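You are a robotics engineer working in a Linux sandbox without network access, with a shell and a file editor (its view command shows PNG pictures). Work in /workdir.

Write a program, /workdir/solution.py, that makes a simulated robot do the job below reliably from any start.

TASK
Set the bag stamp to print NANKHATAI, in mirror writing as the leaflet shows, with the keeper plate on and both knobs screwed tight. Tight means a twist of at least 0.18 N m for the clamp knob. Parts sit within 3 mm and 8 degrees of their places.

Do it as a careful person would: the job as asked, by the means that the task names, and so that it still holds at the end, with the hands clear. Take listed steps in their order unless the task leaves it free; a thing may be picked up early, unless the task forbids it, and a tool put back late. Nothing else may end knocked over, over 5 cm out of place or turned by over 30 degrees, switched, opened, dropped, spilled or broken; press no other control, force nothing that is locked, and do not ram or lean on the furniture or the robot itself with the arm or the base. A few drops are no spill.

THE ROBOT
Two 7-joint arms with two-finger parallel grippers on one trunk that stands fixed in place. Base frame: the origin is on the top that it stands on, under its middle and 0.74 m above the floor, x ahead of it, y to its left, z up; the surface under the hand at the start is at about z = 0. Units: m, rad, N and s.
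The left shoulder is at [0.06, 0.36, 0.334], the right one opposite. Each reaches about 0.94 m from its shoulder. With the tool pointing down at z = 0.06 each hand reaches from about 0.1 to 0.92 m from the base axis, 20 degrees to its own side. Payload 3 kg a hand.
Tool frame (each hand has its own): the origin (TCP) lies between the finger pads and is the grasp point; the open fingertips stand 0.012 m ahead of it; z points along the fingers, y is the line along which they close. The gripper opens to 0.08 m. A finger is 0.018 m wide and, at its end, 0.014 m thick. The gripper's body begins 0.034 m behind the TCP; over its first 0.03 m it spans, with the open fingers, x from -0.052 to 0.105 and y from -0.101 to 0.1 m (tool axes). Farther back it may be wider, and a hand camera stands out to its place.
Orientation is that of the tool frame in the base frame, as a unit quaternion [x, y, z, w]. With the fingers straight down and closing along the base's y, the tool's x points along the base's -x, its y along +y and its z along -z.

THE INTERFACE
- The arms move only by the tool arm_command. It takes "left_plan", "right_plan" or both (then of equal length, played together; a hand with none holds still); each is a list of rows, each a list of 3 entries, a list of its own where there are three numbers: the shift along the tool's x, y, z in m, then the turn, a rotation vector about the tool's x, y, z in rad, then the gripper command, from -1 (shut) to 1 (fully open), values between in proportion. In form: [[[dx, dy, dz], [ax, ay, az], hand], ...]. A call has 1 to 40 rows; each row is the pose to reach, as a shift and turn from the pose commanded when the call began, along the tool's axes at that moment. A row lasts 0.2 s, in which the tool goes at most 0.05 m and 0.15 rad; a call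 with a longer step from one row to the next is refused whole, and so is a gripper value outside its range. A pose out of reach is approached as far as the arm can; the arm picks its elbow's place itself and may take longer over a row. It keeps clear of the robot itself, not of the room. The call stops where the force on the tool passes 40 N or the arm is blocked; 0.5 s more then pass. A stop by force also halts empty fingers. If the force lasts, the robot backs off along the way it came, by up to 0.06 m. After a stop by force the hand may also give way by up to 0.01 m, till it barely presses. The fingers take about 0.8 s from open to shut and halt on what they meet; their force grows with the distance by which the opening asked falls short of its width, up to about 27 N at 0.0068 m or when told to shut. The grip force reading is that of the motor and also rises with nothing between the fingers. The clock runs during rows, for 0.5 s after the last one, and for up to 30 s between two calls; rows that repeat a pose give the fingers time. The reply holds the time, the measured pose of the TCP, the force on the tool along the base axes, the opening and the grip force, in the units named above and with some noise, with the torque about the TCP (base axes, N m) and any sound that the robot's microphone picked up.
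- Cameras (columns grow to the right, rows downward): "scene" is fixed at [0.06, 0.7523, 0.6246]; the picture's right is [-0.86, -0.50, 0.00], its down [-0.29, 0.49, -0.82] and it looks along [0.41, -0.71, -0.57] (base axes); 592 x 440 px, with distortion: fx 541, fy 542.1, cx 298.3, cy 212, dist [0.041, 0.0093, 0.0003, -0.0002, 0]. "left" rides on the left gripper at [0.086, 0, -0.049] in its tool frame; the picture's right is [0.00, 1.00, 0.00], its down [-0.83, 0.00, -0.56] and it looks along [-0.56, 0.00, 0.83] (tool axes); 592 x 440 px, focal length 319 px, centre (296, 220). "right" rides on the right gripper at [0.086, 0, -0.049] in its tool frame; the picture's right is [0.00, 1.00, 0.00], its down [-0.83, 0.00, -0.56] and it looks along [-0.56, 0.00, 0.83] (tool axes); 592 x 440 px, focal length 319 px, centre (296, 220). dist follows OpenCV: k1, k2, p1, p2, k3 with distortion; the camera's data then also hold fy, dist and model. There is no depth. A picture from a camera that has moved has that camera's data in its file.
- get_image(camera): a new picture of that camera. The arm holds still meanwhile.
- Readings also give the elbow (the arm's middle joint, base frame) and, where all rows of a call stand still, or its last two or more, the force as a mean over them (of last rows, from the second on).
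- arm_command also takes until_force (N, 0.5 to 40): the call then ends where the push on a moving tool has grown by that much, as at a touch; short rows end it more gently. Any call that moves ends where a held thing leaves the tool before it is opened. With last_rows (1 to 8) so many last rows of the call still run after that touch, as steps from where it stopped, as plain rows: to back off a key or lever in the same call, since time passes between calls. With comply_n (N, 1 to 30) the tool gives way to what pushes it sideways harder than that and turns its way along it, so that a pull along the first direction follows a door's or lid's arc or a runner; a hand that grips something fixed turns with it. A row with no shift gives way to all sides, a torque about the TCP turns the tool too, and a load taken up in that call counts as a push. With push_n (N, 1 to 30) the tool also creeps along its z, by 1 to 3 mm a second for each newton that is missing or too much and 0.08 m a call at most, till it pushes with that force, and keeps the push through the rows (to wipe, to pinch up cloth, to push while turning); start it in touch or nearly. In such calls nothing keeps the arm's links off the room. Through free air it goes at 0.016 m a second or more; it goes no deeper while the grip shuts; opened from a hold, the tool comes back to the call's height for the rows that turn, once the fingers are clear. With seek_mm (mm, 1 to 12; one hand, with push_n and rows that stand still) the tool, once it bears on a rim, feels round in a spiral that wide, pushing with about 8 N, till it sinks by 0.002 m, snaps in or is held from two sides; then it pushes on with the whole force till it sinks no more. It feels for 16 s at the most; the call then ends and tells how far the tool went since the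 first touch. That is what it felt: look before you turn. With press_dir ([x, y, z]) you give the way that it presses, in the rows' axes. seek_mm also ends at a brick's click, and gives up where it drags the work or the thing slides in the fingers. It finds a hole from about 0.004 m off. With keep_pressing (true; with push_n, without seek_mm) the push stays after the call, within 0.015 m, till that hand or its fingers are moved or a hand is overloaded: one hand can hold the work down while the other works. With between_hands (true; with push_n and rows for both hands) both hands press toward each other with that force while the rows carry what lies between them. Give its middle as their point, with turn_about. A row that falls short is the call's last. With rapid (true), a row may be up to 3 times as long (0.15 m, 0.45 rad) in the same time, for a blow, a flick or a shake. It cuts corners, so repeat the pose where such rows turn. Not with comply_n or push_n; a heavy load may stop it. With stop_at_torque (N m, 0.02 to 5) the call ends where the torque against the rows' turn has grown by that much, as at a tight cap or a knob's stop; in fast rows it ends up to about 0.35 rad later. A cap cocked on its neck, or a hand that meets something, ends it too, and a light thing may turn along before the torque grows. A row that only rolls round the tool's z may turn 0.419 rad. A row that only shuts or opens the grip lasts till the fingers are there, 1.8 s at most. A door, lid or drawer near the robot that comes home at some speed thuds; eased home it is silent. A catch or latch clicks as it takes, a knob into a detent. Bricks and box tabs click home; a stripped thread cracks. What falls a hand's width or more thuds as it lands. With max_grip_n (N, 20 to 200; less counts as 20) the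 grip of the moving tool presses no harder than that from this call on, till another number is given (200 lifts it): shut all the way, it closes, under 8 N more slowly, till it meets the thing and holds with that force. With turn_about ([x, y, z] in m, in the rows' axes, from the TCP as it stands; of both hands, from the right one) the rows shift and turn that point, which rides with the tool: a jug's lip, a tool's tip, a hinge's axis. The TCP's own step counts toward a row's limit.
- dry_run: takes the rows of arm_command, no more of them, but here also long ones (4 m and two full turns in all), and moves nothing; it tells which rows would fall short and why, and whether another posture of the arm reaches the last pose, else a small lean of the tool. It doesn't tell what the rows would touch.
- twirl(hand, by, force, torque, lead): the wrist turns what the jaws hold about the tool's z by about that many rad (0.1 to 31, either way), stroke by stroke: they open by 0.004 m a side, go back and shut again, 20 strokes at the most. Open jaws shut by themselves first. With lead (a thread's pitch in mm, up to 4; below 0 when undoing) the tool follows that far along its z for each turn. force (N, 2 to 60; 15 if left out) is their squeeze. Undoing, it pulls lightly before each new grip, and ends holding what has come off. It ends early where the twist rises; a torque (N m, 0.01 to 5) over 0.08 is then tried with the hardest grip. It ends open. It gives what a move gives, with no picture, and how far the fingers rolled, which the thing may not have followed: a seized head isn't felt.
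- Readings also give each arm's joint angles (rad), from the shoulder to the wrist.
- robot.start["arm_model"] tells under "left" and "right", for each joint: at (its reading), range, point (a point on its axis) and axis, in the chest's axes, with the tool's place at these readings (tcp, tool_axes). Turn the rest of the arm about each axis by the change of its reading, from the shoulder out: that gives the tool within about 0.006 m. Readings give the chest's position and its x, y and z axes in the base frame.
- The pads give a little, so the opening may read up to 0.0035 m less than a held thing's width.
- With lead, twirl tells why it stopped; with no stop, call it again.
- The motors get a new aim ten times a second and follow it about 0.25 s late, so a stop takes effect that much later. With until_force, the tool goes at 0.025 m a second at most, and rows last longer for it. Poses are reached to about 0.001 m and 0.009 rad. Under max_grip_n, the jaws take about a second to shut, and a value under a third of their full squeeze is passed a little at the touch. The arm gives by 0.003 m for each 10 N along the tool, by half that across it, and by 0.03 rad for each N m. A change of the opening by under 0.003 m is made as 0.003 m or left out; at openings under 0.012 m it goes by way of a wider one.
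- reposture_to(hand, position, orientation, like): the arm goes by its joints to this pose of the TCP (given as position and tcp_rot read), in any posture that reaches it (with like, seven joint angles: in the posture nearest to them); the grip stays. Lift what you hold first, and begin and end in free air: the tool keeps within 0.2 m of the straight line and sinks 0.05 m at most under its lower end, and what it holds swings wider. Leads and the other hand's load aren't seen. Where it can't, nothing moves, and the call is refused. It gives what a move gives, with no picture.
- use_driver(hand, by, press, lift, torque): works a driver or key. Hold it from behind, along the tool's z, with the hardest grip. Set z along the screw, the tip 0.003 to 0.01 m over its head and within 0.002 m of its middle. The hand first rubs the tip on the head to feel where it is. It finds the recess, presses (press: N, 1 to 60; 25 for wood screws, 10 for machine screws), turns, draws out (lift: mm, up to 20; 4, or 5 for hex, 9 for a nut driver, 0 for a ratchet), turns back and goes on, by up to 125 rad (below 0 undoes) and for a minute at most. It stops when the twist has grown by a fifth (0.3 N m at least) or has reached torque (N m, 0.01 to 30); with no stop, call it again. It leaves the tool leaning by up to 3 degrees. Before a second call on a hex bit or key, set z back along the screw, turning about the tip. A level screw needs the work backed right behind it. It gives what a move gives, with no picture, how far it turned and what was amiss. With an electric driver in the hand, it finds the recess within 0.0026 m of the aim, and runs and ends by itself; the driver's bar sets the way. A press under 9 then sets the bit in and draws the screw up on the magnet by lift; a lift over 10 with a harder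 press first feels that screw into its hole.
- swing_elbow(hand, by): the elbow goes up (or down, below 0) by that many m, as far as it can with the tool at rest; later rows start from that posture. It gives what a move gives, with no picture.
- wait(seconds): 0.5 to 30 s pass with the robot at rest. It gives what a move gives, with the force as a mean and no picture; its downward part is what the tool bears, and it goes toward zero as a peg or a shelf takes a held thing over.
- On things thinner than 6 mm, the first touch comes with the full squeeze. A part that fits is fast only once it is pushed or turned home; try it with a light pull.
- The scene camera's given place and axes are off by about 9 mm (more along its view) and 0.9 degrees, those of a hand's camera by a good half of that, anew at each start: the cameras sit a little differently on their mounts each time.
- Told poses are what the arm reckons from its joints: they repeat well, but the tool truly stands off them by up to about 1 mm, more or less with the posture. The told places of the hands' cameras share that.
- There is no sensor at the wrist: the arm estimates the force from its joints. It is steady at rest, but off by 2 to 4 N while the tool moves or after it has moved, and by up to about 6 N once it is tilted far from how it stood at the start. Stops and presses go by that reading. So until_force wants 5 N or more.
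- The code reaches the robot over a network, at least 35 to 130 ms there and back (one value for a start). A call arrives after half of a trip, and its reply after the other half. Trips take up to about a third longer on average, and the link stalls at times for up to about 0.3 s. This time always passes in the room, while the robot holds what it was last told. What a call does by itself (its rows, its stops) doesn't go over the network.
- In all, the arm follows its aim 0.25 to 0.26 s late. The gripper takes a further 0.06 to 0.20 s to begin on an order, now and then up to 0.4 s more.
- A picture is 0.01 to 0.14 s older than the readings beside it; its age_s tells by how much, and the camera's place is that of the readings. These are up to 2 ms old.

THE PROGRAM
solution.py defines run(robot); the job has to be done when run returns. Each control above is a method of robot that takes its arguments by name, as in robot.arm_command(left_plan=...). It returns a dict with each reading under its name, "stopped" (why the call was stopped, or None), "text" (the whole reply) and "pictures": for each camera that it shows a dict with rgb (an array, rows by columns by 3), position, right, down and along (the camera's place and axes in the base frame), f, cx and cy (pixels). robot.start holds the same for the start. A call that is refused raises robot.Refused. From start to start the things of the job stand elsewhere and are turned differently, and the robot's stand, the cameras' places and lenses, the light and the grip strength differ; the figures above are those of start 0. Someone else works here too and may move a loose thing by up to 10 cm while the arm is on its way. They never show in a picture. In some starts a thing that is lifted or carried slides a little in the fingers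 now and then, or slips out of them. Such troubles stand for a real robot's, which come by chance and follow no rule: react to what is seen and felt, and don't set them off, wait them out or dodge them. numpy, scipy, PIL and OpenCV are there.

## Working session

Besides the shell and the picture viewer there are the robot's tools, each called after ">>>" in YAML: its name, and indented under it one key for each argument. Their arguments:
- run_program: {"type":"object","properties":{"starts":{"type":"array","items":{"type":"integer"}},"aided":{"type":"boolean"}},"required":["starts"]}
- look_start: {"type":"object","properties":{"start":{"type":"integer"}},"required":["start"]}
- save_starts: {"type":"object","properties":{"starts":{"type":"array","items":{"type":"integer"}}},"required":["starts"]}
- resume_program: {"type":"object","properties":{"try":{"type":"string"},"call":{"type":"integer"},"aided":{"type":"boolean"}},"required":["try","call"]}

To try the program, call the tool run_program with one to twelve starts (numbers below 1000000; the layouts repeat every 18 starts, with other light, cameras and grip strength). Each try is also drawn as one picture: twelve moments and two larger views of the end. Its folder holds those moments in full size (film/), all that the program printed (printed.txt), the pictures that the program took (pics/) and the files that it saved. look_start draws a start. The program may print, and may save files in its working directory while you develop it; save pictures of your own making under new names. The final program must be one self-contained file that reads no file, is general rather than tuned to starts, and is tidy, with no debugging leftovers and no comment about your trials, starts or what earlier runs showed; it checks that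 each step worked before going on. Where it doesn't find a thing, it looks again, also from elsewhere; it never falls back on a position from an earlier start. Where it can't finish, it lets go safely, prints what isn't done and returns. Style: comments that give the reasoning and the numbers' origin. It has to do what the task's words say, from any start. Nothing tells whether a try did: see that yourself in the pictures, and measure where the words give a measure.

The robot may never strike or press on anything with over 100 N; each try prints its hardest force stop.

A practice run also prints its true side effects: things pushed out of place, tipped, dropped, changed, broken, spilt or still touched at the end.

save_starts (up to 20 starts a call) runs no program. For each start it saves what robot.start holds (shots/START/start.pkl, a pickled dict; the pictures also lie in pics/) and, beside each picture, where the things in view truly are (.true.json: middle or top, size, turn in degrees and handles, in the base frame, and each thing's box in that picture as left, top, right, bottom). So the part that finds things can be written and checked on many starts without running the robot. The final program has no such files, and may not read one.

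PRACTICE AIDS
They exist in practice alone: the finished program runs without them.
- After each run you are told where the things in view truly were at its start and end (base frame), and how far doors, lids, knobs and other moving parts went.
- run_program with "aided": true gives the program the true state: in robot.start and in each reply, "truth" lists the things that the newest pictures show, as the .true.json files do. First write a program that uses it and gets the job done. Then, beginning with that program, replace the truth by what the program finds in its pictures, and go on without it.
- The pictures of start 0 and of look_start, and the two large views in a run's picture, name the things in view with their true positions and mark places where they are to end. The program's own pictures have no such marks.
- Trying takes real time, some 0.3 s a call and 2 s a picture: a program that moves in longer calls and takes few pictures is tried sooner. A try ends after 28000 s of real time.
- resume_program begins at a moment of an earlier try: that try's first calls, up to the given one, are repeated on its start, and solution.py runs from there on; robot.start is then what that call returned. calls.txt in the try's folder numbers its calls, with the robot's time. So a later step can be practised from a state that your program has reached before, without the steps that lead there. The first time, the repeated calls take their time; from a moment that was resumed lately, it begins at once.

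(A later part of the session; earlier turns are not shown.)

```bash
cd /workdir; sed -n 331,620p dev/p5_task.py; cat dev/p6_debug.py; cat dev/e30.py
```

```text
        log("holder", round(share, 2), hits, (inv(scene.holder) @ T)[:3, 3] / MM, (yaw_of(T) - yaw_of(scene.holder)) / DEG)  # DEBUG
        if share > 0.55 and hits > 40:
            scene.holder = T
        return share > 0.55 and hits > 40

    def press_in(self, P, jam):
        """Lowers the carried part to the tool pose P. Returns how far above that it has stopped.

        The arm is too stiff to slide down a chamfer, so where the part stops on a rim, the hand
        feels round for the hole; the plate may stop twice, on the letters and on the studs.
        """
        arm = self.arm
        above, before = self.lower(lifted(P, -0.001)) - 0.001, np.inf
        while 0.6 * jam < above < min(before - 0.0015, 0.025):
            arm.move(arm.aim, rest=2, push_n=8, seek_mm=4, press_dir=arm.downward)
            arm.aim, before, above = arm.T, above, arm.T[2, 3] - P[2, 3]
            log("seek", (inv(P) @ arm.T)[:3, 3] / MM)  # DEBUG
        return above

    def insert(self, place):
        """Brings the carried part over its place, measures both, and lowers it in."""
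        arm, thing, scene = self.arm, self.carried, self.scene
        for _ in range(3):
            seats = [scene.holder @ seat for seat in place.seats]
            k = self.planner.seat(arm, thing, seats, self.held)
            if k is None:
                break
            seat = inv(scene.holder) @ seats[k]
            goal = lambda: scene.holder @ seat @ inv(self.held)
            arm.go([lifted(goal(), HOVER), goal()])
            view = self.picture()
            if not self.check_load(view):
                break
            if not self.check_holder(view):
                self.find_holder()
                continue
            P = goal()
            arm.glide(lifted(P, HOVER), lifted(P, 0.04))
            if self.press_in(P, place.jam) > place.jam:
                self.check_load(self.picture())     # it may only have slid down in the fingers
            if (arm.T - goal())[2, 3] < place.jam:
                # Feeling for the hole may have dragged the holder along.
                scene.holder = shift(*(arm.T - goal())[:2, 3]) @ scene.holder
                view = self.release(scene.holder @ seat, 0.008)
                self.check_holder(view)
                thing.T = scene.holder @ seat
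                # A knob is caught by the thread at once; it is looked at again before it is turned.
                thing.sure = place.shape is KNOB or self.check_lying(thing, view)
                return
            print(f"{place.name} did not go in")
            self.rise()
        raise Trouble(f"{place.name} won't go in with this grasp")

    def shift_aside(self, things):
        """Stands up or moves the one of these things that is easiest to take; False if none can be."""
        for choice in (0, 1):
            plans = [self.planner.grasp(self.arms_for(thing.middle)[choice], thing) for thing in things]
            if any(plans):
                self.take(min(filter(None, plans), key=lambda plan: plan.cost))
                self.put_down()
                return True
        return False

    # Steps

    def recover(self):
        """Frees the hand after trouble, and sets down what it may still hold."""
        arm = self.arm
        if self.carried and arm.command("wait", seconds=0.5) and arm.width < self.width - 0.004:
            print(f"the {self.carried} was lost on the way")
            if self.carried.shape is PLATE:
                T = arm.T @ self.held
                self.scene.plate = Thing(PLATE, flat(*T[:2, 3], 0.02, yaw_of(T)))
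            else:
                self.unsearched.append(arm.T[:3, 3])
            self.carried, arm.load = None, NOTHING
        self.rise()
        if self.carried:
            self.put_down()

    def advance(self, place):
        """Makes one move toward getting a part into this place."""
        scene = self.scene
        doubtful = scene.doubtful()
        if doubtful:
            return self.inspect(min(doubtful, key=lambda thing: norm(thing.middle - self.arm.T[:3, 3])))
        # A part that is not accounted for might lie in the hand's way.
        if scene.complete():
            self.unsearched = list(WHOLE_TABLE)
        elif self.unsearched:
            return self.search()
        if place.shape is PLATE and not (scene.plate and scene.plate.sure):
            return self.find_plate()
        if scene.note_fitted(place):
            return None
        movable = [thing for thing in scene.loose if not (thing.letter and thing.letter in SPARES)]
        if self.shift_aside([thing for thing in scene.loose if scene.on_holder(thing)]):
            return None
        ready = [thing for thing in scene.loose + [scene.plate] if thing and place.takes(thing)]
        seats = [] if place.shape is KNOB else [scene.holder @ seat for seat in place.seats]
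        for choice in (0, 1):
            plans = [self.planner.grasp(self.arms_for(thing.middle)[choice], thing, seats) for thing in ready]
            if any(plans):
                self.take(min(filter(None, plans), key=lambda plan: plan.cost))
                self.insert(place)
                return scene.note_fitted(place)
        # A part that stands too close to others is moved; one that lies is stood up and then read.
        wanted = ready or [thing for thing in movable if thing.shape.cue == place.shape.cue and not thing.upright]
        neighbours = [thing for thing in movable
                      if any(0 < norm(thing.middle - other.middle) < 0.09 for other in wanted)]
        if self.shift_aside(wanted) or self.shift_aside(neighbours):
            return None
        for thing in scene.loose:
            thing.sure, thing.looks = False, min(thing.looks, 2)
        self.unsearched = list(WHOLE_TABLE)
        raise Trouble(f"nothing can be taken for {place.name}")

    def measure_knob(self, knob, views):
        """Notes how high a knob stands on its stud. Returns its pose as the views show it, or None."""
        scene = self.scene
        fits = [fit_level(views, KNOB, scene.holder @ shift(*knob.T[:2, 3], z), [5, 3, 2, 2], scene.things(knob),
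                          (0.001, 0.001, 0.002, 1e-4)) for z in KNOB_SEAT + np.linspace(0, THREAD, 5)]
        T, share, hits = max(fits, key=lambda fit: fit[1] * fit[2])
        log("knob", [(round(f[1], 2), f[2], round(f[0][2, 3] / MM, 1)) for f in fits], (inv(scene.holder) @ T)[:3, 3] / MM)  # DEBUG
        if share < 0.5:
            return None
        knob.T = shift(*knob.T[:2, 3], T[2, 3])
        return T

    def steady(self, arm, grasp):
        """Holds the stamp down. Left to itself it would turn along at about 0.2 N m."""
        scene, self.arm = self.scene, arm
        arm.grip(0)
        arm.go([lifted(scene.holder @ grasp, HOVER), scene.holder @ grasp])
        if not self.check_holder(self.picture()):
            raise Trouble("the holder isn't where it was")
        P = scene.holder @ grasp
        arm.glide(lifted(P, 0.03))
        if not 0.001 < self.lower(lifted(P, -0.007)) < 0.01:
            raise Trouble("the hand didn't come down on the letters")
        arm.move(arm.aim, rest=5, push_n=HOLD_DOWN, keep_pressing=True, press_dir=arm.downward)
        log("pressing", arm.force, (inv(P) @ arm.T)[:3, 3] / MM)  # DEBUG
        arm.aim = arm.T

    def stroke(self, P, angle, **options):
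        """Grips the knob at the pose P, turns by the angle, lets go and turns back. Returns how far
        the hand has turned, and whether the twist has stopped it."""
        arm = self.arm
        if abs(arm.grip(0) - 0.025) > 0.003:
            raise Trouble("the fingers didn't shut on the knob as they should")
        stopped = arm.move(P @ spin(2, angle), turn=0.3, **options)
        rolled = rotvec(inv(P) @ arm.T)[2]
        arm.grip(KNOB_OPENING)
        arm.glide(P @ spin(2, rolled), P, turn=0.4)
        log("stroke", round(rolled, 2), stopped and stopped[:60])  # DEBUG
        return max(rolled, 0.1), "torque" in (stopped or "")

    def turn_home(self, knob, P, angle):
        """Turns the knob down its thread, stroke by stroke, till the twist shows that it is tight."""
        seated = 2 * np.pi * THREAD / LEAD
        most, tight = max(knob.turned, seated) + 4 * np.pi, False
        # Before the thread is used up, a twist only comes from the hand pulling sideways.
        while not (tight and knob.turned > seated - 0.5):
            if knob.turned > most:
                raise Trouble("the knob turns on and on")
            # Half a turn past the seat with no stop, the fingers are slipping: their grip is weak.
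            torque = TIGHT if knob.turned < seated + np.pi else BARELY_TIGHT
            rolled, tight = self.stroke(P, angle, stop_at_torque=torque)
            knob.turned += rolled
        # After a stop the hand swings back a little and eases the knob. So the last strokes have
        # none; the fingers slip at about 0.3 N m, which keeps the thread safe.
        for _ in range(round(150 * DEG / angle + 0.3)):
            self.stroke(P, angle)

    def screw(self, place):
        """One hand holds the stamp while the other turns the knob down; then looks whether it is home."""
        scene, knob = self.scene, self.scene.fitted[place]
        stud = lambda: carry(scene.holder, [*knob.T[:2, 3], KNOB_SEAT + KNOB_GRIP])
        for arm in (self.arm, self.arm.other):
            self.park(arm)
        found = self.planner.steadying((self.left, self.right), stud())
        if found is None:
            raise Trouble(f"the hands have no room to tighten {place.name}")
        helper, arm = found[0], found[0].other
        log("steady", helper.name, found[1][:3, 3] / MM, np.arcsin(found[1][2, 0]) / DEG)  # DEBUG
        self.planner.failed.append((helper, scene.holder @ found[1]))
        try:
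            self.steady(*found)
            self.arm = arm
            way = self.planner.strokes(arm, stud())[0]
            if way is None:
                raise Trouble(f"there is no room to turn {place.name}")
            P, angle = way[1], apart(way[1], way[-1])[1]
            arm.grip(KNOB_OPENING)
            arm.go(way)
            view = self.picture()
            self.check_holder(view)
            T = self.measure_knob(knob, [view])
            if T is None:
                raise Trouble(f"{place.name} is not to be seen on its stud")
            P[:2, 3] = T[:2, 3]
            arm.glide(lifted(P, 0.045))
            if self.lower(P) > 0.002:
                raise Trouble(f"the hand met something over {place.name}")
            self.turn_home(knob, P, angle)
            self.rise()
            self.measure_knob(knob, [self.picture()])
        finally:
            # The turning hand leaves first: it may reach over the other.
            arm.grip(KNOB_OPENING)
            for self.arm in (arm, helper):
                self.rise()
                self.park(self.arm)
        if knob.T[2, 3] > KNOB_SEAT + THREAD / 2:
            raise Trouble(f"{place.name} is stuck short of the plate")
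        self.planner.failed.pop()
        self.tight.append(place)

    def review(self):
        """After trouble: finds the holder again, and checks that the knobs on it are still there."""
        scene = self.scene
        self.find_holder()
        for place, knob in list(scene.fitted.items()):
            if place.shape is KNOB and place not in self.tight:
                point = carry(scene.holder, knob.middle)
                views = self.look_twice(point, 0.17)
                if views and not any(self.measure_knob(knob, [view]) is not None for view in views):
                    del scene.fitted[place]
                    self.unsearched.append(point)

    def is_done(self, place):
        return place in (self.tight if place.shape is KNOB else self.scene.fitted)

    def complete(self, place):
        """Goes on till this place's part is on and tight; after trouble it frees the hand and looks again."""
        moves, troubles, shaken = itertools.count(), 0, False
        while troubles < 12 and self.arm.time < PATIENCE and next(moves) < 60:
            try:
                self.recover()
                if shaken:
                    shaken = False
                    self.review()
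                if self.is_done(place):
                    return
                if place in self.scene.fitted:
                    self.screw(place)
                else:
                    self.advance(place)
            except Trouble as trouble:
                print(trouble)
                troubles, shaken = troubles + 1, True
        raise Trouble(f"giving up on {place.name}")

    def work(self):
        self.survey()
        for place in self.places:
            self.complete(place)
            log(place.name, "is on")  # DEBUG

    def let_go(self):
        """Sets down what the hand still holds: on a free place, or else gently where it is."""
        try:
            self.recover()
        except Trouble:
            if self.carried:
                arm = self.arm
                self.lower(shift(z=-lowest(arm.T @ self.held, self.carried.shape.corners)) @ arm.aim)
                self.release(arm.T @ self.held, PLAY)

    def finish(self):
        """Lets go, takes the hands clear and tells what is not done."""
        for step in (self.let_go, lambda: self.park(self.arm), lambda: self.park(self.arm.other)):
            try:
                step()
            except Trouble as trouble:
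                print(trouble)
        missing = [f"{place.name} is not {'tight' if place in self.scene.fitted else 'on'}"
                   for place in self.places if not self.is_done(place)]
        print("Not done: " + "; ".join(missing) if missing else f"The stamp is set to print {WORD}.")


def run(robot):
    job = Job(robot)
    try:
        job.work()
    except Trouble as trouble:
        print(trouble)
    finally:
        job.finish()


# ---- development only ----
import resource, pickle, time, traceback, builtins
np.set_printoptions(precision=2, suppress=True, linewidth=200)
_LOG = open("log.txt", "w"); _D = dict(job=None, n=0, calls=0, t=0, truth={})
def log(*a):
    builtins.print(f"[{_D['calls']} {_D['t']:.0f}s]", *a, file=_LOG, flush=True)
def print(*a):
    log("PRINT", *a); builtins.print(*a)
def _plan(p):
    P = p.thing.T @ p.grasp
    return f"{p.arm.name} c{p.cost:.1f} w{p.width*1e3:.0f}/{p.opening*1e3:.0f} tilt {np.arcsin(P[2,0])/DEG:.0f} roll {np.arcsin(P[2,1])/DEG:.0f} at {(p.grasp[:3,3]*1e3).round(0)} low {lowest(P,HAND_OUTLINE)*1e3:.1f}"
Plan.__repr__ = _plan
def _err(th, truth):
    tr = [t for t in truth if "tilt" in t and ("block" in t["name"]) == th.is_block and ("plate" in t["name"]) == (th.shape is PLATE)]
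    if not tr: return ""
    c = carry(th.T, [0, 0, .0155 if th.is_block else .002 if th.shape is PLATE else .006]); t = min(tr, key=lambda t: norm(c - t["centre"]))
    return f"<{t['name'][6:8]} t{t['tilt']} e{((c - t['centre'])*1e3).round(1)}>"
def _thing(th, truth):
    return f"{th}@{(th.middle*1e3).round(0)} t{np.arccos(th.T[2,2].clip(-1,1))/DEG:.0f}{'L'*th.leans}{'' if th.sure else '?'} {_err(th, truth)}"
class _Robot:
    def __init__(s, r): s.r = r; s.start = r.start; s.Refused = r.Refused
    def __getattr__(s, name):
        def call(**k):
            try: o = getattr(s.r, name)(**k)
            except s.r.Refused as e: log("REFUSED", name, e); raise
            if _D["calls"] % 100 == 0: log("clock", time.strftime("%H:%M:%S"), "cpu %.0f" % time.process_time(), "rss", resource.getrusage(0).ru_maxrss // 1024)
            _D["calls"] += 1; _D["t"] = o.get("time", _D["t"])
            if name == "get_image":
                job = _D["job"]; p = dict(o["pictures"][k["camera"]]); rgb = p.pop("rgb"); cam = job.cameras[k["camera"]]
                _D["last"] = o.get("truth", [])
                for t in _D["last"]: _D["truth"][t["name"], tuple(t["centre"])] = t
                p.update(label=traceback.extract_stack()[-3].name, arm=k["camera"], width=job.arm.width, truth=o.get("truth"), png=cv2.imencode(".png", rgb)[1], mount=cam.mount, wood=cam.wood, state=_state(job))
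                with open("pics.pkl", "ab") as f: pickle.dump(p, f)
                log("pic", _D["n"], p["label"], k["camera"]); _D["n"] += 1
            elif name == "dry_run":
                if "fall short" in o["text"]: log("DRY", o["text"])
            else:
                if o.get("stopped") and "until_force" not in k: log("STOPPED", name, o["stopped"])
                for line in o["text"].split("\n"):
                    if "sound" in line or "heard" in line or "thud" in line: log("SOUND", line)
            return o
        return call
def _pack(th):
    return th and (next(k for k, s in {**BLOCKS, "blank": BLANK, "knob": KNOB, "plate": PLATE}.items() if s is th.shape), th.T, th.level, th.leans, th.sure, th.letter, th.looks)
def _state(job):
    sc = job.scene
    return dict(large={k: getattr(sc, k) for k in ("holder", "leaflet", "mat", "board", "plate_home")}, boxes={k: (getattr(sc, k).T, getattr(sc, k).half) for k in ("cloth",)},
                plate=_pack(sc.plate), loose=[_pack(t) for t in sc.loose], fitted={p.name: _pack(t) for p, t in sc.fitted.items()}, carried=_pack(job.carried), held=job.held,
                cams={k: (c.mount, c.wood) for k, c in job.cameras.items()}, q=(job.left.q, job.right.q), call=_D["calls"], arm=job.arm.name, tight=[p.name for p in job.tight], width=getattr(job, "width", 0), openings=(job.left.opening, job.right.opening))
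_init = Job.__init__
def _job(self, robot): _init(self, _Robot(robot)); _D["job"] = self
Job.__init__ = _job
def _wrap(name):
    f = getattr(Scene, name)
    def g(self, *a, **k):
        before = {id(t): t.sure for t in self.loose}; old = list(self.loose); t0 = time.process_time(); r = f(self, *a, **k)
        if name == "update" or not _D.get("seen"):
            _D["seen"] = 1; truth = _D["last"] if name == "update" and len(a[0]) == 1 else list(_D["truth"].values())
            if Scene.checks: log("  checks", str(Scene.checks).replace("np.float64", "")); Scene.checks.clear()
            for t in self.loose:
                if before.get(id(t)) is None or before[id(t)] and not t.sure: log("  new " if id(t) not in before else "  doubt", _thing(t, truth), str(getattr(t, "dbg", "")[:3]).replace("np.float64", ""))
            gone = [t for t in old if t not in self.loose and self.things().distance(t.middle) > 0.004]
            if gone: log("  gone", [_thing(t, []) for t in gone])
            log("  count", len(self.blocks), len(self.knobs), len(self.fitted), "cpu %.1f" % (time.process_time() - t0))
        return r
    setattr(Scene, name, g)
_wrap("update"); _wrap("discover")


# ---- stress test: let things fall on the way, to exercise the recovery ----
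import os, re
_S = int(re.findall(r"\d+", os.path.basename(os.getcwd()))[-1]) if "start" in os.path.basename(os.getcwd()) else int(time.time() * 1000) % 1000
_R = np.random.default_rng(_S)
_DROPS = {}
def _choose(start):
    r = np.random.default_rng(int(abs(start["left_position"][0]) * 1e5) + int(abs(start["right_position"][1]) * 1e5))
    kinds = [("block", int(r.integers(2, 9)), r.choice([1.0, r.uniform(0.6, 1)])), ("plate", 9, r.uniform(0.2, 1)), ("knob", int(r.integers(10, 12)), r.choice([1.0, r.uniform(0.3, 1)]))]
    for k in r.permutation(3)[:2]: _DROPS[kinds[k][1]] = kinds[k][2]
    log("DROPS", _DROPS)
_go = Arm.go
def _go2(self, poses):
    job = _D["job"]
    if not _D.get("chosen"): _D["chosen"] = 1; _choose(job.robot.start)
    n = len(job.scene.fitted)
    if job.carried and n in _DROPS and traceback.extract_stack()[-2].name == "insert":
        f = _DROPS.pop(n); path = [self.q] + next(self.ways(poses))
        L = np.r_[0, np.cumsum([np.abs(b - a).max() for a, b in zip(path, path[1:])])]
        for k in range(1, len(path)):
            part = min((f * L[-1] - L[k - 1]) / (L[k] - L[k - 1]), 1)
            if part > 0.01: self.reposture(path[k - 1] + part * (path[k] - path[k - 1]))
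        log("TESTDROP", job.carried, f, self.T[:3, 3], "in holder", carry(inv(job.scene.holder), self.T[:3, 3]))
        self.grip(self.width + 0.006); self.grip(0)
        raise Trouble("test drop")
    return _go(self, poses)
Arm.go = _go2
```

```bash
cd /workdir; cat dev/p3_scene.py
```

```text
# ----------------------------------------------------------------------------------------------
# What is known of the table
# ----------------------------------------------------------------------------------------------

# The trunk's round foot, the bracket on it and its pole; and the feet of the arms.
STAND = Boxes.mm((-55, 55, -55, 55, 0, 90), (-200, 75, -32, 32, 0, 125), (-200, 40, -30, 30, 0, 700),
                 (-60, 135, 290, 430, 0, 200), (-60, 135, -430, -290, 0, 200))
UNSEEN = Boxes.mm((120, 760, -680, 700, 0, 65), (430, 760, -450, 360, 0, 170),
                  (500, 760, -450, 360, 0, 275))            # all that may be there before looking
CLOSE = 0.28        # within this distance a letter's stroke is three pixels wide or more


@dataclass(eq=False)
class Thing:
    """A part of the stamp: its pose and the level that it touches.

    It is `sure` once its height and tilt are known, which takes views from two directions.
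    """
    shape: Shape
    T: np.ndarray
    level: float = 0.0
    leans: bool = False
    sure: bool = False
    letter: str = ""
    looks: int = 0      # close looks at it that have left doubt
    turned: float = 0   # how far a knob has been turned on its stud

    @property
    def solid(self):
        return self.shape.solid.at(self.T)

    @property
    def middle(self):
        return self.shape.middle(self.T)

    @property
    def is_block(self):
        return self.shape.cue == "cream"

    @property
    def upright(self):
        return self.T[2, 2] > np.cos(8 * DEG)

    def __str__(self):
        name = {"cream": "block " + self.letter, "dark": "knob", "brass": "plate"}[self.shape.cue]
        return name.strip()


def pocket(k):
    """The k-th letter's place in the holder. A stamp is set from right to left."""
    return shift((len(WORD) // 2 - k) * PITCH * MM, 0, POCKET_FLOOR * MM)


def two_directions(views, point):
    """Whether two of the views see the point from close by, and 20 degrees or more apart."""
    sights = np.array([view.eye - point for view in views]).reshape(-1, 3)
    sights = (sights / norm(sights)[:, None])[norm(sights) < CLOSE]
    return (sights @ sights.T).min(initial=1) < np.cos(20 * DEG)


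def weigh(views, shape, T, known=NOTHING):
    """How far the colours bear a small shape out: in mm^2 a view, and as a share of its area."""
    patches = [Patch(view, shape.middle(T), shape.cue, 26, 2, known) for view in views]
    total, area = sum(patch.evidence(shape, T) for patch in patches)
    return float(total / 4 / len(views)), float(total / area)


class Scene:
    def __init__(self):
        self.holder = self.leaflet = self.mat = self.board = self.plate_home = None     # poses
        self.cloth = NOTHING
        self.plate = None       # while it lies about
        self.loose = []         # blocks and knobs that lie about
        self.fitted = {}        # what has been put on the holder, by place, in the holder's frame

    @property
    def blocks(self):
        return [thing for thing in self.loose if thing.is_block]

    @property
    def knobs(self):
        return [thing for thing in self.loose if not thing.is_block]

    def complete(self):
        """Whether all parts are accounted for: the word's letters, two spare ones and two knobs."""
        return len(self.loose) + sum(place.shape is not PLATE for place in self.fitted) >= len(WORD) + 4

    def doubtful(self):
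        """The things whose pose or letter wants a closer look, and hasn't had three."""
        return [thing for thing in self.loose if thing.looks < 3
                and (not thing.sure or thing.is_block and thing.upright and not thing.letter)]

    def add(self, thing):
        if thing.shape is PLATE:
            self.plate = thing
        else:
            self.loose.append(thing)

    def remove(self, thing):
        if thing is self.plate:
            self.plate = None
        else:
            self.loose.remove(thing)

    def on_holder(self, thing):
        """Whether the thing is on the holder, or so near that it would be in the fingers' way."""
        return thing.solid.gaps(HOLDER.solid.at(self.holder)).min() < 0.015

    def note_fitted(self, place):
        """Counts a part as fitted if it has been seen sitting in this place."""
        for thing, seat in itertools.product(self.loose + [self.plate], place.seats):
            if thing and thing.sure and thing.shape is place.shape and place.holds(inv(self.holder @ seat) @ thing.T):
                self.remove(thing)
                thing.T, self.fitted[place] = seat, thing
                return True
        return False

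    def stamp(self):
        """The holder's shape with the edges of the letters and the plate that are on it."""
        edges, solid = POCKETS.edges, HOLLOW
        for thing in self.fitted.values():
            edges += thing.shape.edges[thing.shape.edges.cue != ""].at(thing.T)
            solid += thing.solid
        return Shape(edges, solid)

    def walls(self):
        """The table stands in a corner. The wall ahead may be anywhere behind the leaflet's stand."""
        ahead = 650 if self.leaflet is None else self.leaflet[0, 3] / MM + 190
        return Boxes.mm((ahead, 900, -1500, 1500, 0, 1500), (-500, 900, -800, -680, 0, 1500))

    def supports(self, holder=HOLDER.solid):
        """The large things that something may lie on or lean against."""
        known = ((MAT.solid, self.mat), (BOARD.solid, self.board), (RESTS, self.plate_home), (holder, self.holder))
        return sum((solid.at(T) for solid, T in known if T is not None), NOTHING)

    def screens(self):
        """The things with red on them that are no part of the job."""
        return self.cloth + (NOTHING if self.leaflet is None else LEAFLET.solid.at(self.leaflet))

    def upright_things(self):
        return self.screens() + self.walls() + STAND

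    def parts_on(self, but=None):
        """What has been put on the holder."""
        return sum((thing.solid.at(self.holder) for thing in self.fitted.values() if thing is not but), NOTHING)

    def things(self, but=None):
        return sum((thing.solid for thing in self.loose + [self.plate] if thing not in (but, None)),
                   self.parts_on(but))

    def round_plate(self):
        """What hides the plate's edges. Letters in its window spoil those next to them as well."""
        return self.things(but=self.plate).grown(0.003)

    def fixtures(self):
        return TABLE + self.upright_things() + self.supports() + (UNSEEN if self.leaflet is None else NOTHING)

    def obstacles(self, but=None):
        return self.fixtures() + self.things(but)

    def bearers(self, holder=HOLDER.solid):
        """All that is broad enough to bear a block or a knob."""
        boxes = self.supports(holder) + self.parts_on() + (self.plate.solid if self.plate else NOTHING)
        return boxes[boxes.half[:, :2].min(1) > 0.004]

    def levels(self, point):
        """The heights of the table and of what could bear a thing within its length of the point."""
        boxes = self.bearers(HOLLOW)
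        near = norm(np.maximum(np.abs(boxes.local(point)) - boxes.half, 0)[:, :2]) < 0.025
        return sorted({0.0, *np.round(boxes.T[:, 2, 3] + boxes.half[:, 2], 3)[near].tolist()})

    def is_possible(self, shape, T, level, leans):
        """A thing can't cut into another, float beside one, or lean on nothing."""
        solid = shape.solid.at(shift(z=0.002) @ T)
        under = np.r_[shape.middle(T)[:2], level - 0.002]
        borne = level == 0 or self.bearers().distance(under) < 0.004
        propped = solid.gaps(self.supports() + self.things()).min() < 0.005
        return solid.gaps(self.bearers(HOLLOW)).min() > -0.003 and borne and (propped or not leans)

    def has_room_for(self, thing, margin=0.002):
        """Whether a thing that was seen is another than the known ones."""
        return (self.things().distance(thing.middle) > margin
                and thing.solid.gaps(self.parts_on()).min() > -0.002)

    # Large things

    def map_large_things(self, views):
        """Places the boards, the plate, the leaflet and the cloth, as far as the views show them."""
        def find(shape, cue, *size):
            T = find_oblong(views, shape, cue, *size)
            return None if T is None else fit_level(views, shape, T, [8, 4, 2])[0]

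        self.mat, self.board = find(MAT, "grey", 110, 110, 8), find(BOARD, "green", 140, 85, 8)
        self.leaflet = fit_level(views, LEAFLET, self.leaflet, [14, 8, 4, 2])[0]
        T = find_plate(views)
        if T is not None:
            self.plate, self.plate_home = Thing(PLATE, T), T
        # The checked cloth is the patch that is not wood round the place where red is dense.
        known = (self.supports() + self.upright_things()).distance(raised(GRID.reshape(-1, 2), 0.01))
        free = known.reshape(GRID.shape[:2]) > 0.012
        dense = blur(np.float32(free & (table_map(views, "red", 0.02) > 0)), 0.02 / CELL) > 0.15
        near = ndimage.distance_transform_edt(~dense) < 0.09 / CELL
        other = ndimage.binary_opening(table_map(views, "wood", 0.02) < 0, iterations=2)
        cloth = ndimage.binary_propagation(dense & other, mask=other & near & free)
        for row in range(0, len(cloth), 4):
            xy = GRID[row:row + 4][cloth[row:row + 4]] / MM
            if len(xy):
                self.cloth += Boxes.mm((*np.c_[xy.min(0) - 2, xy.max(0) + 2].ravel(), 0, 35))

    # Blocks and knobs

    def blobs(self, view, cue):
        """Pixels in the middle of patches of that colour that have about the size of the sought."""
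        if cue == "red":
            _, _, stats, px = cv2.connectedComponentsWithStats(np.uint8(view.maps[cue] > 127))
            px, size, least, most = px[1:], np.sqrt(stats[1:, cv2.CC_STAT_AREA]), 0.0012, 0.03
        else:
            patch = np.uint8(blur(view.maps[cue], 1.5) > 127)
            patch = cv2.morphologyEx(patch, cv2.MORPH_CLOSE, np.ones((7, 7) if cue == "dark" else 1))
            radius = blur(cv2.distanceTransform(patch, cv2.DIST_L2, 5), 1)
            peaks = (radius == ndimage.maximum_filter(radius, 31)) & (radius > 4)
            px, size, least, most = np.argwhere(peaks)[:, ::-1] * 1.0, radius[peaks], 0.0055, 0.018
        points = view.on_plane(px, 0.02)
        size, distance = size * view.depth(points) / view.f, norm(points - view.eye)
        screens = self.upright_things().grown(0.008)
        if cue == "dark" and self.mat is not None:
            screens += MAT.solid.at(shift(z=0.016) @ self.mat)
        keep = (view.shows(points, screens, margin=8) & (size > least) & (size < most)
                & (distance < 0.45) & (view.eye[2] - 0.02 > 0.5 * distance))
        return list(zip(px[keep], points[keep]))

    def explains(self, view, px):
        """Whether a known thing covers this pixel."""
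        return self.things().grown(0.002).hide(view.eye, view.on_plane(px[None], 0))[0]

    def identify(self, view, px, sought, views):
        """The thing at a blob, in the pose that suits the views best; None if there is none."""
        point, shape = view.on_plane(px, 0.02), KNOB if sought is KNOB else BLANK
        others, known = self.things() + self.screens(), sum((thing.solid for thing in self.loose), NOTHING)
        near = [v for v in views if v is not view and v.shows(point[None], others, 20)[0]
                and v.steepness(point) > 0.5]
        views = [view] + sorted(near, key=lambda v: norm(v.eye - point))[:3]
        levels = self.levels(point)
        # One view can leave a tilt ambiguous, so the guesses come from two. Colour misses the sides
        # that are in shade, so the common ways to lie get their try however they rank.
        guesses = [(view, T, leans) for rank, (T, leans) in enumerate(guess_poses(view, px, sought, levels[0], known))
                   if rank < 5 or not leans]
        point = carry(guesses[0][1], sought.mark)
        for v in views[1:2]:
            guesses += [(v, *guess) for guess in guess_poses(v, v.project(point), sought, levels[0], known)[:3]]
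        found = []
        for (v, start, leans), level in itertools.product(guesses, levels):
            mark = carry(start, sought.mark)
            start = shift(*v.on_plane(v.project(mark), mark[2] + level - levels[0]) - mark) @ start
            T = fit_lying([v], shape, start, level, leans, [4, 2], others)[0]
            T, share, hits = fit_lying(views, shape, T, level, leans, [5, 3, 2, 2], others)
            colour, part = weigh(views, sought, T, known)
            # An edge point found counts as much as 8 mm^2 of colour, one missed against it; the
            # rarer and the impossible poses have to be better by a margin.
            score = colour + 8 * hits * (2 - 1 / max(share, 0.1)) / len(views)
            score -= 60 * leans + 250 * (not self.is_possible(shape, T, level, leans))
            found.append((score, part, share, Thing(shape, T, level, leans)))
        score, part, share, thing = max(found, key=lambda entry: entry[0])
        thing.dbg = [(round(f[0]), round(f[1], 2), round(f[2], 2), round(np.arccos(f[3].T[2, 2].clip(-1, 1)) / DEG), f[3].level) for f in sorted(found, key=lambda e: -e[0])[:3]]  # DEBUG
        self.last = thing  # DEBUG
        # Pictures disagree a little, so the edges of the best pose are checked in each on its own.
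        _, shares, hits = zip(*[fit_lying([v], shape, thing.T, thing.level, False, [3, 2], others)
                                for v in views])
        share = np.average(shares, weights=np.add(hits, 1))
        thing.dbg.insert(0, (round(score), round(part, 2), round(float(share), 2), max(hits)))  # DEBUG
        if part < 0.25 or share < 0.58 or max(hits) < 25:
            return None
        thing.sure = two_directions(views, thing.middle)
        self.read(thing, views)
        return thing

    def read(self, thing, views):
        """Names a standing block's letter if the views leave no doubt."""
        views = [view for view in views
                 if view.steepness(thing.middle) > 0.6 and norm(view.eye - thing.middle) < CLOSE]
        if thing.is_block and thing.upright and views and not thing.letter:
            letter, T, match, lead = read_letter(views, thing.T)
            if match > 0.7 and lead > 0.07:
                thing.letter, thing.shape, thing.T = letter, BLOCKS[letter], T

    def discover(self, views):
        """Adds the blocks and knobs that the views show and that are not known yet."""
        for cue, sought in SOUGHT.items():
            blobs = [(norm(point - view.eye) / view.steepness(point) ** 2, view, px)
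                     for view in views for px, point in self.blobs(view, cue)]
            for _, view, px in sorted(blobs, key=lambda blob: blob[0]):
                if not self.complete() and not self.explains(view, px):
                    thing = self.identify(view, px, sought, views)
                    if thing and self.has_room_for(thing):
                        self.loose.append(thing)
                    else: self.rejected.append((cue, view.on_plane(px, .02), self.last.dbg[0]))  # DEBUG

    def confirm(self, thing, view):
        """Whether the view shows the thing where it is known to lie; if so it refines the pose."""
        others = self.things(thing) + self.screens()
        T, share, hits = fit_lying([view], thing.shape, thing.T, thing.level, False, [5, 3, 2], others)
        self.checks.append((str(thing), round(share, 2), hits, round(weigh([view], thing.shape, T)[1], 2), round(apart(T, thing.T)[0] / MM, 1)))  # DEBUG
        # Colour is the weaker witness: a block's top looks grey in the sun, and its sides like wood.
        if share < 0.5 or hits < 15 or share + weigh([view], thing.shape, T)[1] / 2 < 0.6:
            return False
        thing.T = T
        self.read(thing, [view])
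        return True

    def still_there(self, thing, view):
        """Brings all that the view shows up to date; tells whether this thing is where it was."""
        if thing.shape is PLATE:
            T, share, hits = fit_level([view], PLATE, thing.T, [10, 6, 3, 2], self.round_plate())
            self.checks.append((str(thing), round(share, 2), hits, round(apart(T, thing.T)[0] / MM, 1)))  # DEBUG
            thing.sure = share > 0.55 and hits > 40
            thing.T = T if thing.sure else thing.T
            self.update([view])
            return thing.sure
        there = self.confirm(thing, view)
        self.update([view], but=thing if there else None)
        thing.sure &= there
        return there

    def update(self, views, but=None):
        """Checks the loose things that the views show well, and looks for new ones.

        A thing that is not confirmed stays on the list, unsure, till its place is seen empty or
        something is found there afresh.
        """
        doubted = []
        for thing in self.loose:
            corners, others = carry(thing.T, thing.shape.corners), self.things(thing) + self.screens()
            clear = [view for view in views if view.shows(corners, others).mean() > 0.7
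                     and view.steepness(thing.middle) > 0.4 and norm(view.eye - thing.middle) < 0.36]
            if not clear or thing is but:
                continue
            view = min(clear, key=lambda view: norm(view.eye - thing.middle))
            second_look = not thing.sure and two_directions(clear, thing.middle)
            if second_look or not self.confirm(thing, view):
                edges = max(fit_lying([view], thing.shape, thing.T, thing.level, False, [5, 3, 2], others)[1]
                            for view in clear)
                doubted.append((thing, edges < 0.55 and weigh(clear, thing.shape, thing.T)[1] < -0.5))
        for thing, _ in doubted:
            self.loose.remove(thing)
        self.discover(views)
        for thing, gone in doubted:
            if not gone and self.has_room_for(thing, 0.008):
                thing.sure = False
                self.loose.append(thing)
Scene.rejected = []; Scene.checks = []  # DEBUG
```

```bash
cd /workdir; sed -n 1,340p dev/p2_vision.py
```

```text
# ----------------------------------------------------------------------------------------------
# Pictures
# ----------------------------------------------------------------------------------------------

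# Where the hand camera is said to sit; its axes are the picture's right, down and along.
CAMERA_LEAN = 34.2 * DEG
MOUNT = shift(0.086, 0, -0.0485) @ spin(1, -CAMERA_LEAN) @ spin(2, np.pi / 2)


def ramp(x, zero, one):
    return np.clip((x - zero) / (one - zero), 0, 1).astype(np.float32)


def blur(image, sigma):
    return cv2.GaussianBlur(image, (0, 0), sigma)


def sample(image, px):
    """The image at these (column, row) places, interpolated."""
    px = np.asarray(px, np.float32)
    grid = px.reshape(len(px), -1, 2)
    out = cv2.remap(image, grid, None, cv2.INTER_LINEAR, borderMode=cv2.BORDER_REPLICATE)
    return out.reshape(px.shape[:-1] + image.shape[2:])


def fixed(px):
    """Pixel places in sixteenths, as OpenCV draws them."""
    return np.clip(np.rint(px * 16), -1e6, 1e6).astype(np.int32)


def fill_hull(image, px, value):
    cv2.fillConvexPoly(image, cv2.convexHull(fixed(px)), value, shift=4)


class Camera:
    """What is learnt about a hand camera: where it really sits, and how it shows the table's wood."""

    def __init__(self):
        self.mount = MOUNT
        self.wood = None


class View:
    """A picture of a hand camera, with maps of how much each pixel looks like each material.

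    The maps come from the ratios green/red and blue/green, counted from those of the wood, since
    ratios hardly change with shade. In logs, grey things lie at (0.21, 0.33), the green board at
    (0.55, 0.09), brass at (-0.03, -0.75) and the blocks' cream at (0.10, 0.08). Sunlight shifts
    all of them by up to 0.07, so cream is counted from the wood close by.
    """

    def __init__(self, picture, camera, in_hand):
        self.camera, self.f = camera, picture["f"]
        self.centre = np.array([picture["cx"], picture["cy"]]) - 0.5
        axes = np.column_stack([picture[k] for k in ("right", "down", "along")])
        self.tool = pose(picture["position"], Rotation.from_matrix(axes).as_matrix()) @ inv(MOUNT)
        self.in_hand = in_hand.grown(0.001).at(self.tool)
        self.rgb = blur(picture["rgb"].astype(np.float32), 0.6) + 2
        self.size = np.array(self.rgb.shape[1::-1])
        r, g, b = np.log(blur(self.rgb, 0.6)).transpose(2, 0, 1)
        u, v = g - r, b - g
        if camera.wood is None:
            wood = (u < -0.1) & (u > -0.6) & (v < -0.2) & (v > -0.7)
            camera.wood = np.median(u[wood]), np.median(v[wood])
        u, v = u - camera.wood[0], v - camera.wood[1]
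        red = ramp(u, -0.2, -0.6)
        wood = (np.abs(u) < 0.1) & (np.abs(v) < 0.15)
        light = g - np.median(g[wood] if wood.mean() > 0.03 else g)
        # An opening wider than a block takes the blocks off the wood.
        filled = np.where(blur((u < -0.1).astype(np.float32), 2) > 0.03, 1, blur(u, 2))
        ground = ndimage.grey_opening(filled, 75).clip(-0.1, 0.04)
        grey = ramp(v, 0.08, 0.22) * ramp(u, 0.0, 0.1) * ramp(u, 0.46, 0.36)
        # Where red and cream blend, and where a block's side mirrors the wood in front of
        # something grey, the ratios are those of wood; both count as cream.
        pale = ramp(u - ground, 0.02, 0.06) * ramp(u + v, 0.46, 0.32)
        cream = np.maximum.reduce([pale, ndimage.grey_closing(blur(grey, 1), 61) - grey,
                                   ndimage.grey_dilation(red, 5) * ramp(u + v, 0.3, 0.15)])
        maps = {
            "wood": wood,
            "grey": grey,
            "dark": grey * ramp(light, -0.1, -0.4),
            "green": ramp(u - 0.62 * v, 0.15, 0.35) * ramp(u, 0.2, 0.4),
            "brass": ramp(v, -0.25, -0.55) * ramp(u, -0.35, -0.2),
            "pale": pale * ramp(g - ndimage.grey_opening(blur(g, 2), 75), 0.05, 0.15),
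            "cream": cream * (1 - red),
            "red": red,
        }
        self.maps = {cue: np.uint8(255 * image) for cue, image in maps.items()}

    def amount(self, cue, px):
        """How much these places look like the material, from 0 to 1."""
        return sample(self.maps[cue], px) / np.float32(255)

    @property
    def T(self):
        return self.tool @ self.camera.mount

    @property
    def eye(self):
        return self.T[:3, 3]

    def depth(self, points):
        return (points - self.eye) @ self.T[:3, 2]

    def project(self, points):
        T = self.T
        p = (points - T[:3, 3]) @ T[:3, :3]
        return p[..., :2] / np.maximum(p[..., 2:], 1e-3) * self.f + self.centre

    def on_plane(self, px, z):
        """Where the rays through these pixels meet the level z."""
        px = np.asarray(px, float)
        rays = np.concatenate([(px - self.centre) / self.f, np.ones_like(px[..., :1])], -1)
        rays = rays @ self.T[:3, :3].T
        return self.eye + rays * (z - self.eye[2]) / np.minimum(rays[..., 2:], -1e-3)

    def shows(self, points, hidden=NOTHING, margin=3):
        """Which points lie in the picture, and not behind the hand or those boxes."""
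        px = self.project(points)
        inside = ((px > margin) & (px < self.size - 1 - margin)).all(-1)
        return inside & ~(self.in_hand + hidden).hide(self.eye, points)

    def steepness(self, point):
        """The sine of the angle at which the camera looks down on the point."""
        return (self.eye[2] - point[2]) / norm(self.eye - point)


# ----------------------------------------------------------------------------------------------
# The shapes of the things, in mm as measured in calibrated pictures; z = 0 is their underside
# ----------------------------------------------------------------------------------------------

@dataclass
class Edges:
    """Points along a shape's edges.

    Each has the edge's direction, the normal of the face that it bounds, the normal of a face that
    must be turned away for it to count (or zero), and the map that is high on its face and low
    beside it ("" for any contrast).
    """
    points: np.ndarray
    along: np.ndarray
    normal: np.ndarray
    averted: np.ndarray
    cue: np.ndarray

    @staticmethod
    def line(a, b, normal, cue="", averted=(0, 0, 0), spacing=2.5):
        """From a to b, which runs counterclockwise round the face; corners are left out."""
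        a, b = np.array(a, float), np.array(b, float)
        count = max(1, round(norm(b - a) / spacing))
        points = a + np.outer((np.arange(count) + 0.5) / count, b - a)
        each = lambda v: np.tile(np.array(v, float), (count, 1))
        return Edges(points * MM, each((b - a) / norm(b - a)), each(normal), each(averted),
                     np.full(count, cue, object))

    @staticmethod
    def face(corners, cue="", spacing=2.5):
        """Round a flat face whose corners are given counterclockwise."""
        corners = np.array(corners, float)
        normal = np.cross(corners, np.roll(corners, -1, 0)).sum(0)
        return Edges.join(Edges.line(a, b, normal / norm(normal), cue, spacing=spacing)
                          for a, b in zip(corners, np.roll(corners, -1, 0)))

    @staticmethod
    def prism(outline, z0, z1, cue, spacing=2.5):
        """Where an upright prism of one colour stands out: its top or bottom edge, by the view."""
        lines, up = [], np.array([0, 0, 1.0])
        for a, b in zip(outline, np.roll(outline, -1, 0)):
            wall = np.cross(np.r_[b - a, 0], up) / norm(b - a)
            for p, q, z, normal, averted in ((a, b, z1, up, wall), (b, a, z1, wall, up),
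                                             (a, b, z0, wall, -up)):
                lines.append(Edges.line((*p, z), (*q, z), normal, cue, averted, spacing))
        return Edges.join(lines)

    @staticmethod
    def join(parts):
        return Edges(*map(np.concatenate, zip(*(vars(part).values() for part in parts))))

    def __add__(self, other):
        return Edges.join([self, other])

    def __getitem__(self, which):
        return Edges(*(values[which] for values in vars(self).values()))

    def at(self, T):
        directions = (v @ T[:3, :3].T for v in (self.along, self.normal, self.averted))
        return Edges(carry(T, self.points), *directions, self.cue)


@dataclass
class Shape:
    """Edges to fit, boxes to keep clear of, and convex parts to paint in the colour `cue`.

    A block also has its letter's outlines. `mark` is the point that a blob of colour gives away.
    """
    edges: Edges
    solid: Boxes
    cue: str = ""
    parts: list = field(default_factory=list)
    glyph: list = field(default_factory=list)
    mark: tuple = (0, 0, 0)

    @property
    def corners(self):
        return np.vstack(self.parts)

    def middle(self, T):
        return carry(T, self.solid.T[:, :3, 3].mean(0))

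    def rest(self, T, level):
        """The pose T, raised or lowered till the shape touches that level."""
        return shift(z=level - carry(T, self.corners)[:, 2].min()) @ T


def oblong(x, y):
    return np.array([(-x, -y), (x, -y), (x, y), (-x, y)], float)


def circle(radius, count=24):
    angles = np.arange(count) * 2 * np.pi / count
    return radius * np.c_[np.cos(angles), np.sin(angles)]


def raised(outline, z):
    return np.c_[outline, np.full(len(outline), z)]


def solid_of(*layers):
    """The corners of a convex part, from pairs of an outline and its height."""
    return np.vstack([raised(outline, z) for outline, z in layers]) * MM


WORD = "NANKHATAI"
TYPE_HEIGHT, BODY_TOP, FOOT_TOP = 31, 28, 10

# The mirrored letters as seen from above with their tops toward +y; holes run clockwise.
GLYPHS = {
    "N": [[(-6, -8), (-3.3, -8), (3.4, 1.8), (3.4, -8), (6, -8), (6, 8), (3.3, 8), (-3.4, -1.8),
           (-3.4, 8), (-6, 8)]],
    "A": [[(-6, -8), (-3.3, -8), (-2.2, -4), (2.2, -4), (3.3, -8), (6, -8), (6, -6.7), (1.3, 8),
           (-1.3, 8), (-6, -6.7)], [(-1.3, -1.4), (0, 2), (1.3, -1.4)]],
    "K": [[(-6, 5.3), (0.8, -0.3), (-6, -6), (-6, -8), (-3.3, -8), (3.4, -2.7), (3.4, -8), (6, -8),
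           (6, 8), (3.4, 8), (3.4, 2.5), (-3.3, 8), (-6, 8)]],
    "H": [[(-6, -8), (-3.4, -8), (-3.4, -1.3), (3.4, -1.3), (3.4, -8), (6, -8), (6, 8), (3.4, 8),
           (3.4, 1.3), (-3.4, 1.3), (-3.4, 8), (-6, 8)]],
    "T": [[(-1.3, -8), (1.3, -8), (1.3, 5.5), (6, 5.5), (6, 8), (-6, 8), (-6, 5.5), (-1.3, 5.5)]],
    "I": [oblong(1.3, 8)],
    "L": [[(-6, -8), (6, -8), (6, 8), (3.4, 8), (3.4, -5.5), (-6, -5.5)]],
    "E": [[(-6, -8), (6, -8), (6, 8), (-6, 8), (-6, 5.5), (3.4, 5.5), (3.4, 1.3), (-4, 1.3),
           (-4, -1.3), (3.4, -1.3), (3.4, -5.5), (-6, -5.5)]],
}
SAME_UPSIDE_DOWN = "NHI"
HALF_TURN = spin(2, np.pi)


def block_shape(glyph):
    """A block: a foot 14 x 24 with a chamfer below, a body 14 x 19 with a bevel, and the letter."""
    profile = [(-12, 1.5), (12, 1.5), (12, 10), (9.5, 10), (9.5, 27), (-9.5, 27), (-9.5, 10), (-12, 10)]
    half = Edges.face([(7, y, z) for y, z in profile])
    for y, z0, z1 in ((12, 1.5, 10), (9.5, 10, 27)):
        half += Edges.face([(7, y, z0), (-7, y, z0), (-7, y, z1), (7, y, z1)])
    for a, b, wall in (((7, 12, 10), (-7, 12, 10), (0, 1, 0)), ((7, 9.5, 27), (-7, 9.5, 27), (0, 1, 0)),
                       ((7, -9.5, 27), (7, 9.5, 27), (1, 0, 0))):
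        half += Edges.line(a, b, (0, 0, 1), averted=wall)
    edges = half + half.at(HALF_TURN) + Edges.face(raised(oblong(5.5, 10.5)[::-1], 0))
    glyph = [np.array(outline, float) for outline in glyph]
    for outline in glyph:
        edges += Edges.prism(outline, BODY_TOP, TYPE_HEIGHT, "red", 2.0)
    parts = [solid_of((oblong(5.5, 10.5), 0), (oblong(7, 12), 1.5), (oblong(7, 12), FOOT_TOP)),
             solid_of((oblong(7, 9.5), FOOT_TOP), (oblong(7, 9.5), 27), (oblong(6, 8.5), BODY_TOP))]
    solid = Boxes.mm((-7, 7, -12, 12, 0, FOOT_TOP), (-7, 7, -9.5, 9.5, FOOT_TOP, TYPE_HEIGHT))
    return Shape(edges, solid, "cream", parts, glyph, (0, 0, 0.0295))


BLOCKS = {letter: block_shape(glyph) for letter, glyph in GLYPHS.items()}
BLANK = block_shape([])     # a block whose letter is not known
BEVEL = Edges.face(raised(oblong(6, 8.5), BODY_TOP))    # its upper edge, which only shows close up

# A knob is a knurled disc with a threaded hole right through and a collar 2 mm high beneath.
KNOB_TOP, RIM, COLLAR, BORE = 12, circle(12.6), circle(7), circle(3.2, 12)
KNOB = Shape(Edges.join(Edges.face(raised(outline, z), spacing=2.0) for outline, z in (
                 (RIM, KNOB_TOP), (BORE, KNOB_TOP), (RIM[::-1], 2), (COLLAR[::-1], 0), (BORE[::-1], 0)))
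             + Edges.join(Edges.line((*a, z), (*b, z), np.r_[a + b, 0] / norm(a + b), averted=(0, 0, up))
                          for a, b in zip(RIM, np.roll(RIM, -1, 0)) for z, up in ((2, -1), (KNOB_TOP, 1))),
             Boxes.mm((-12, 12, -5, 5, 0, KNOB_TOP)).at(spin(2, np.arange(4) * np.pi / 4)),
             "dark", [solid_of((COLLAR, 0), (RIM, 2), (RIM, KNOB_TOP))], mark=(0, 0, 0.007))

# The holder has nine pockets 18 mm apart and 10 mm deep between bevelled dividers, and two studs.
HOLDER_TOP, POCKET_FLOOR, PITCH, STUD_X, STUD_TOP = 18, 8, 18, 115, 33
HOLDER = Shape(Edges.face(raised(oblong(133, 26), HOLDER_TOP), "grey", 3.0),
               Boxes.mm((-133, 133, -26, 26, 0, HOLDER_TOP),
                        *[(x - 3, x + 3, -3, 3, HOLDER_TOP, STUD_TOP) for x in (-STUD_X, STUD_X)]))
HOLLOW = Boxes.mm((-133, 133, -26, 26, 0, POCKET_FLOOR),      # the holder without its dividers
                  *[(x0 * s, x1 * s, y0 * s, y1 * s, 0, HOLDER_TOP) for s in (-1, 1)
                    for x0, x1, y0, y1 in ((-133, 133, 12.5, 26), (79.5, 133, -12.5, 12.5))])
DIVIDERS = Edges.join(Edges.line((x + dx, -10, z), (x + dx, 10, z), normal, spacing=4.0)
                      for x in (np.arange(8) - 3.5) * PITCH
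                      for dx, z, normal in ((0.5, 18, (0, 0, 1)), (1.5, 17, (0.7, 0, 0.7))))
POCKETS = Shape(HOLDER.edges + DIVIDERS + DIVIDERS.at(HALF_TURN), HOLLOW)

PLATE_TOP = 4
PLATE = Shape(Edges.prism(oblong(133, 20.9), 0, PLATE_TOP, "brass", 3.0)
              + Edges.prism(oblong(80.3, 10.4)[::-1], 0, PLATE_TOP, "brass", 2.0),
              Boxes.mm(*[(x0 * s, x1 * s, y0 * s, y1 * s, 0, PLATE_TOP) for s in (-1, 1)
                         for x0, x1, y0, y1 in ((-133, 133, 10.5, 21), (80.5, 133, -10.5, 10.5))]),
              "brass", [solid_of((oblong(133, 21), 0), (oblong(133, 21), PLATE_TOP))])
RESTS = Boxes.mm(*[(x - 5, x + 5, -30, 30, -12, 0) for x in (-70, 70)])   # under the plate at first

MAT = Shape(Edges.prism(oblong(110, 110), 0, 8, "grey", 5.0), Boxes.mm((-110, 110, -110, 110, 0, 8)))
BOARD = Shape(Edges.prism(oblong(140, 85), 0, 8, "green", 5.0), Boxes.mm((-140, 140, -85, 85, 0, 8)))

# The leaflet is an A3 sheet that leans back by 27 degrees from its foot line, which runs along y.
LEAFLET = Shape(Edges.face([(0, 210, 0), (0, -210, 0), (135, -210, 265), (135, 210, 265)], "grey", 5.0),
                Boxes.mm((0.5, 12, -211, 211, 0, 298)).at(spin(1, 27 * DEG))
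                + Boxes.mm((70, 195, -211, 211, 0, 130)))


# ----------------------------------------------------------------------------------------------
# Fitting a shape's edges to pictures
# ----------------------------------------------------------------------------------------------

def find_edges(view, edges, T, reach, hidden):
    """Looks up to `reach` pixels to both sides of each visible edge point for the edge.

    Returns the points' indices, the places found, the directions looked in, and how many points
    should have been visible. Far off, the material's map guides; close by, colour steps are sharper.
    """
    points = carry(T, edges.points)
    sight = (view.eye - points) / norm(view.eye - points)[:, None]
    own = sight @ T[:3, :3]
    index = np.flatnonzero((np.sum(own * edges.normal, 1) > 0.12) & (np.sum(own * edges.averted, 1) < 0.08))
    index = index[view.shows(points[index] + 0.002 * sight[index], hidden)]
    if not len(index):
        return index, np.zeros((0, 2)), np.zeros((0, 2)), 0
    px = view.project(points[index])
    tangent = view.project(points[index] + 1e-4 * edges.along[index] @ T[:3, :3].T) - px
    tangent /= np.maximum(norm(tangent), 1e-9)[:, None]
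    outward = np.c_[-tangent[:, 1], tangent[:, 0]]
```

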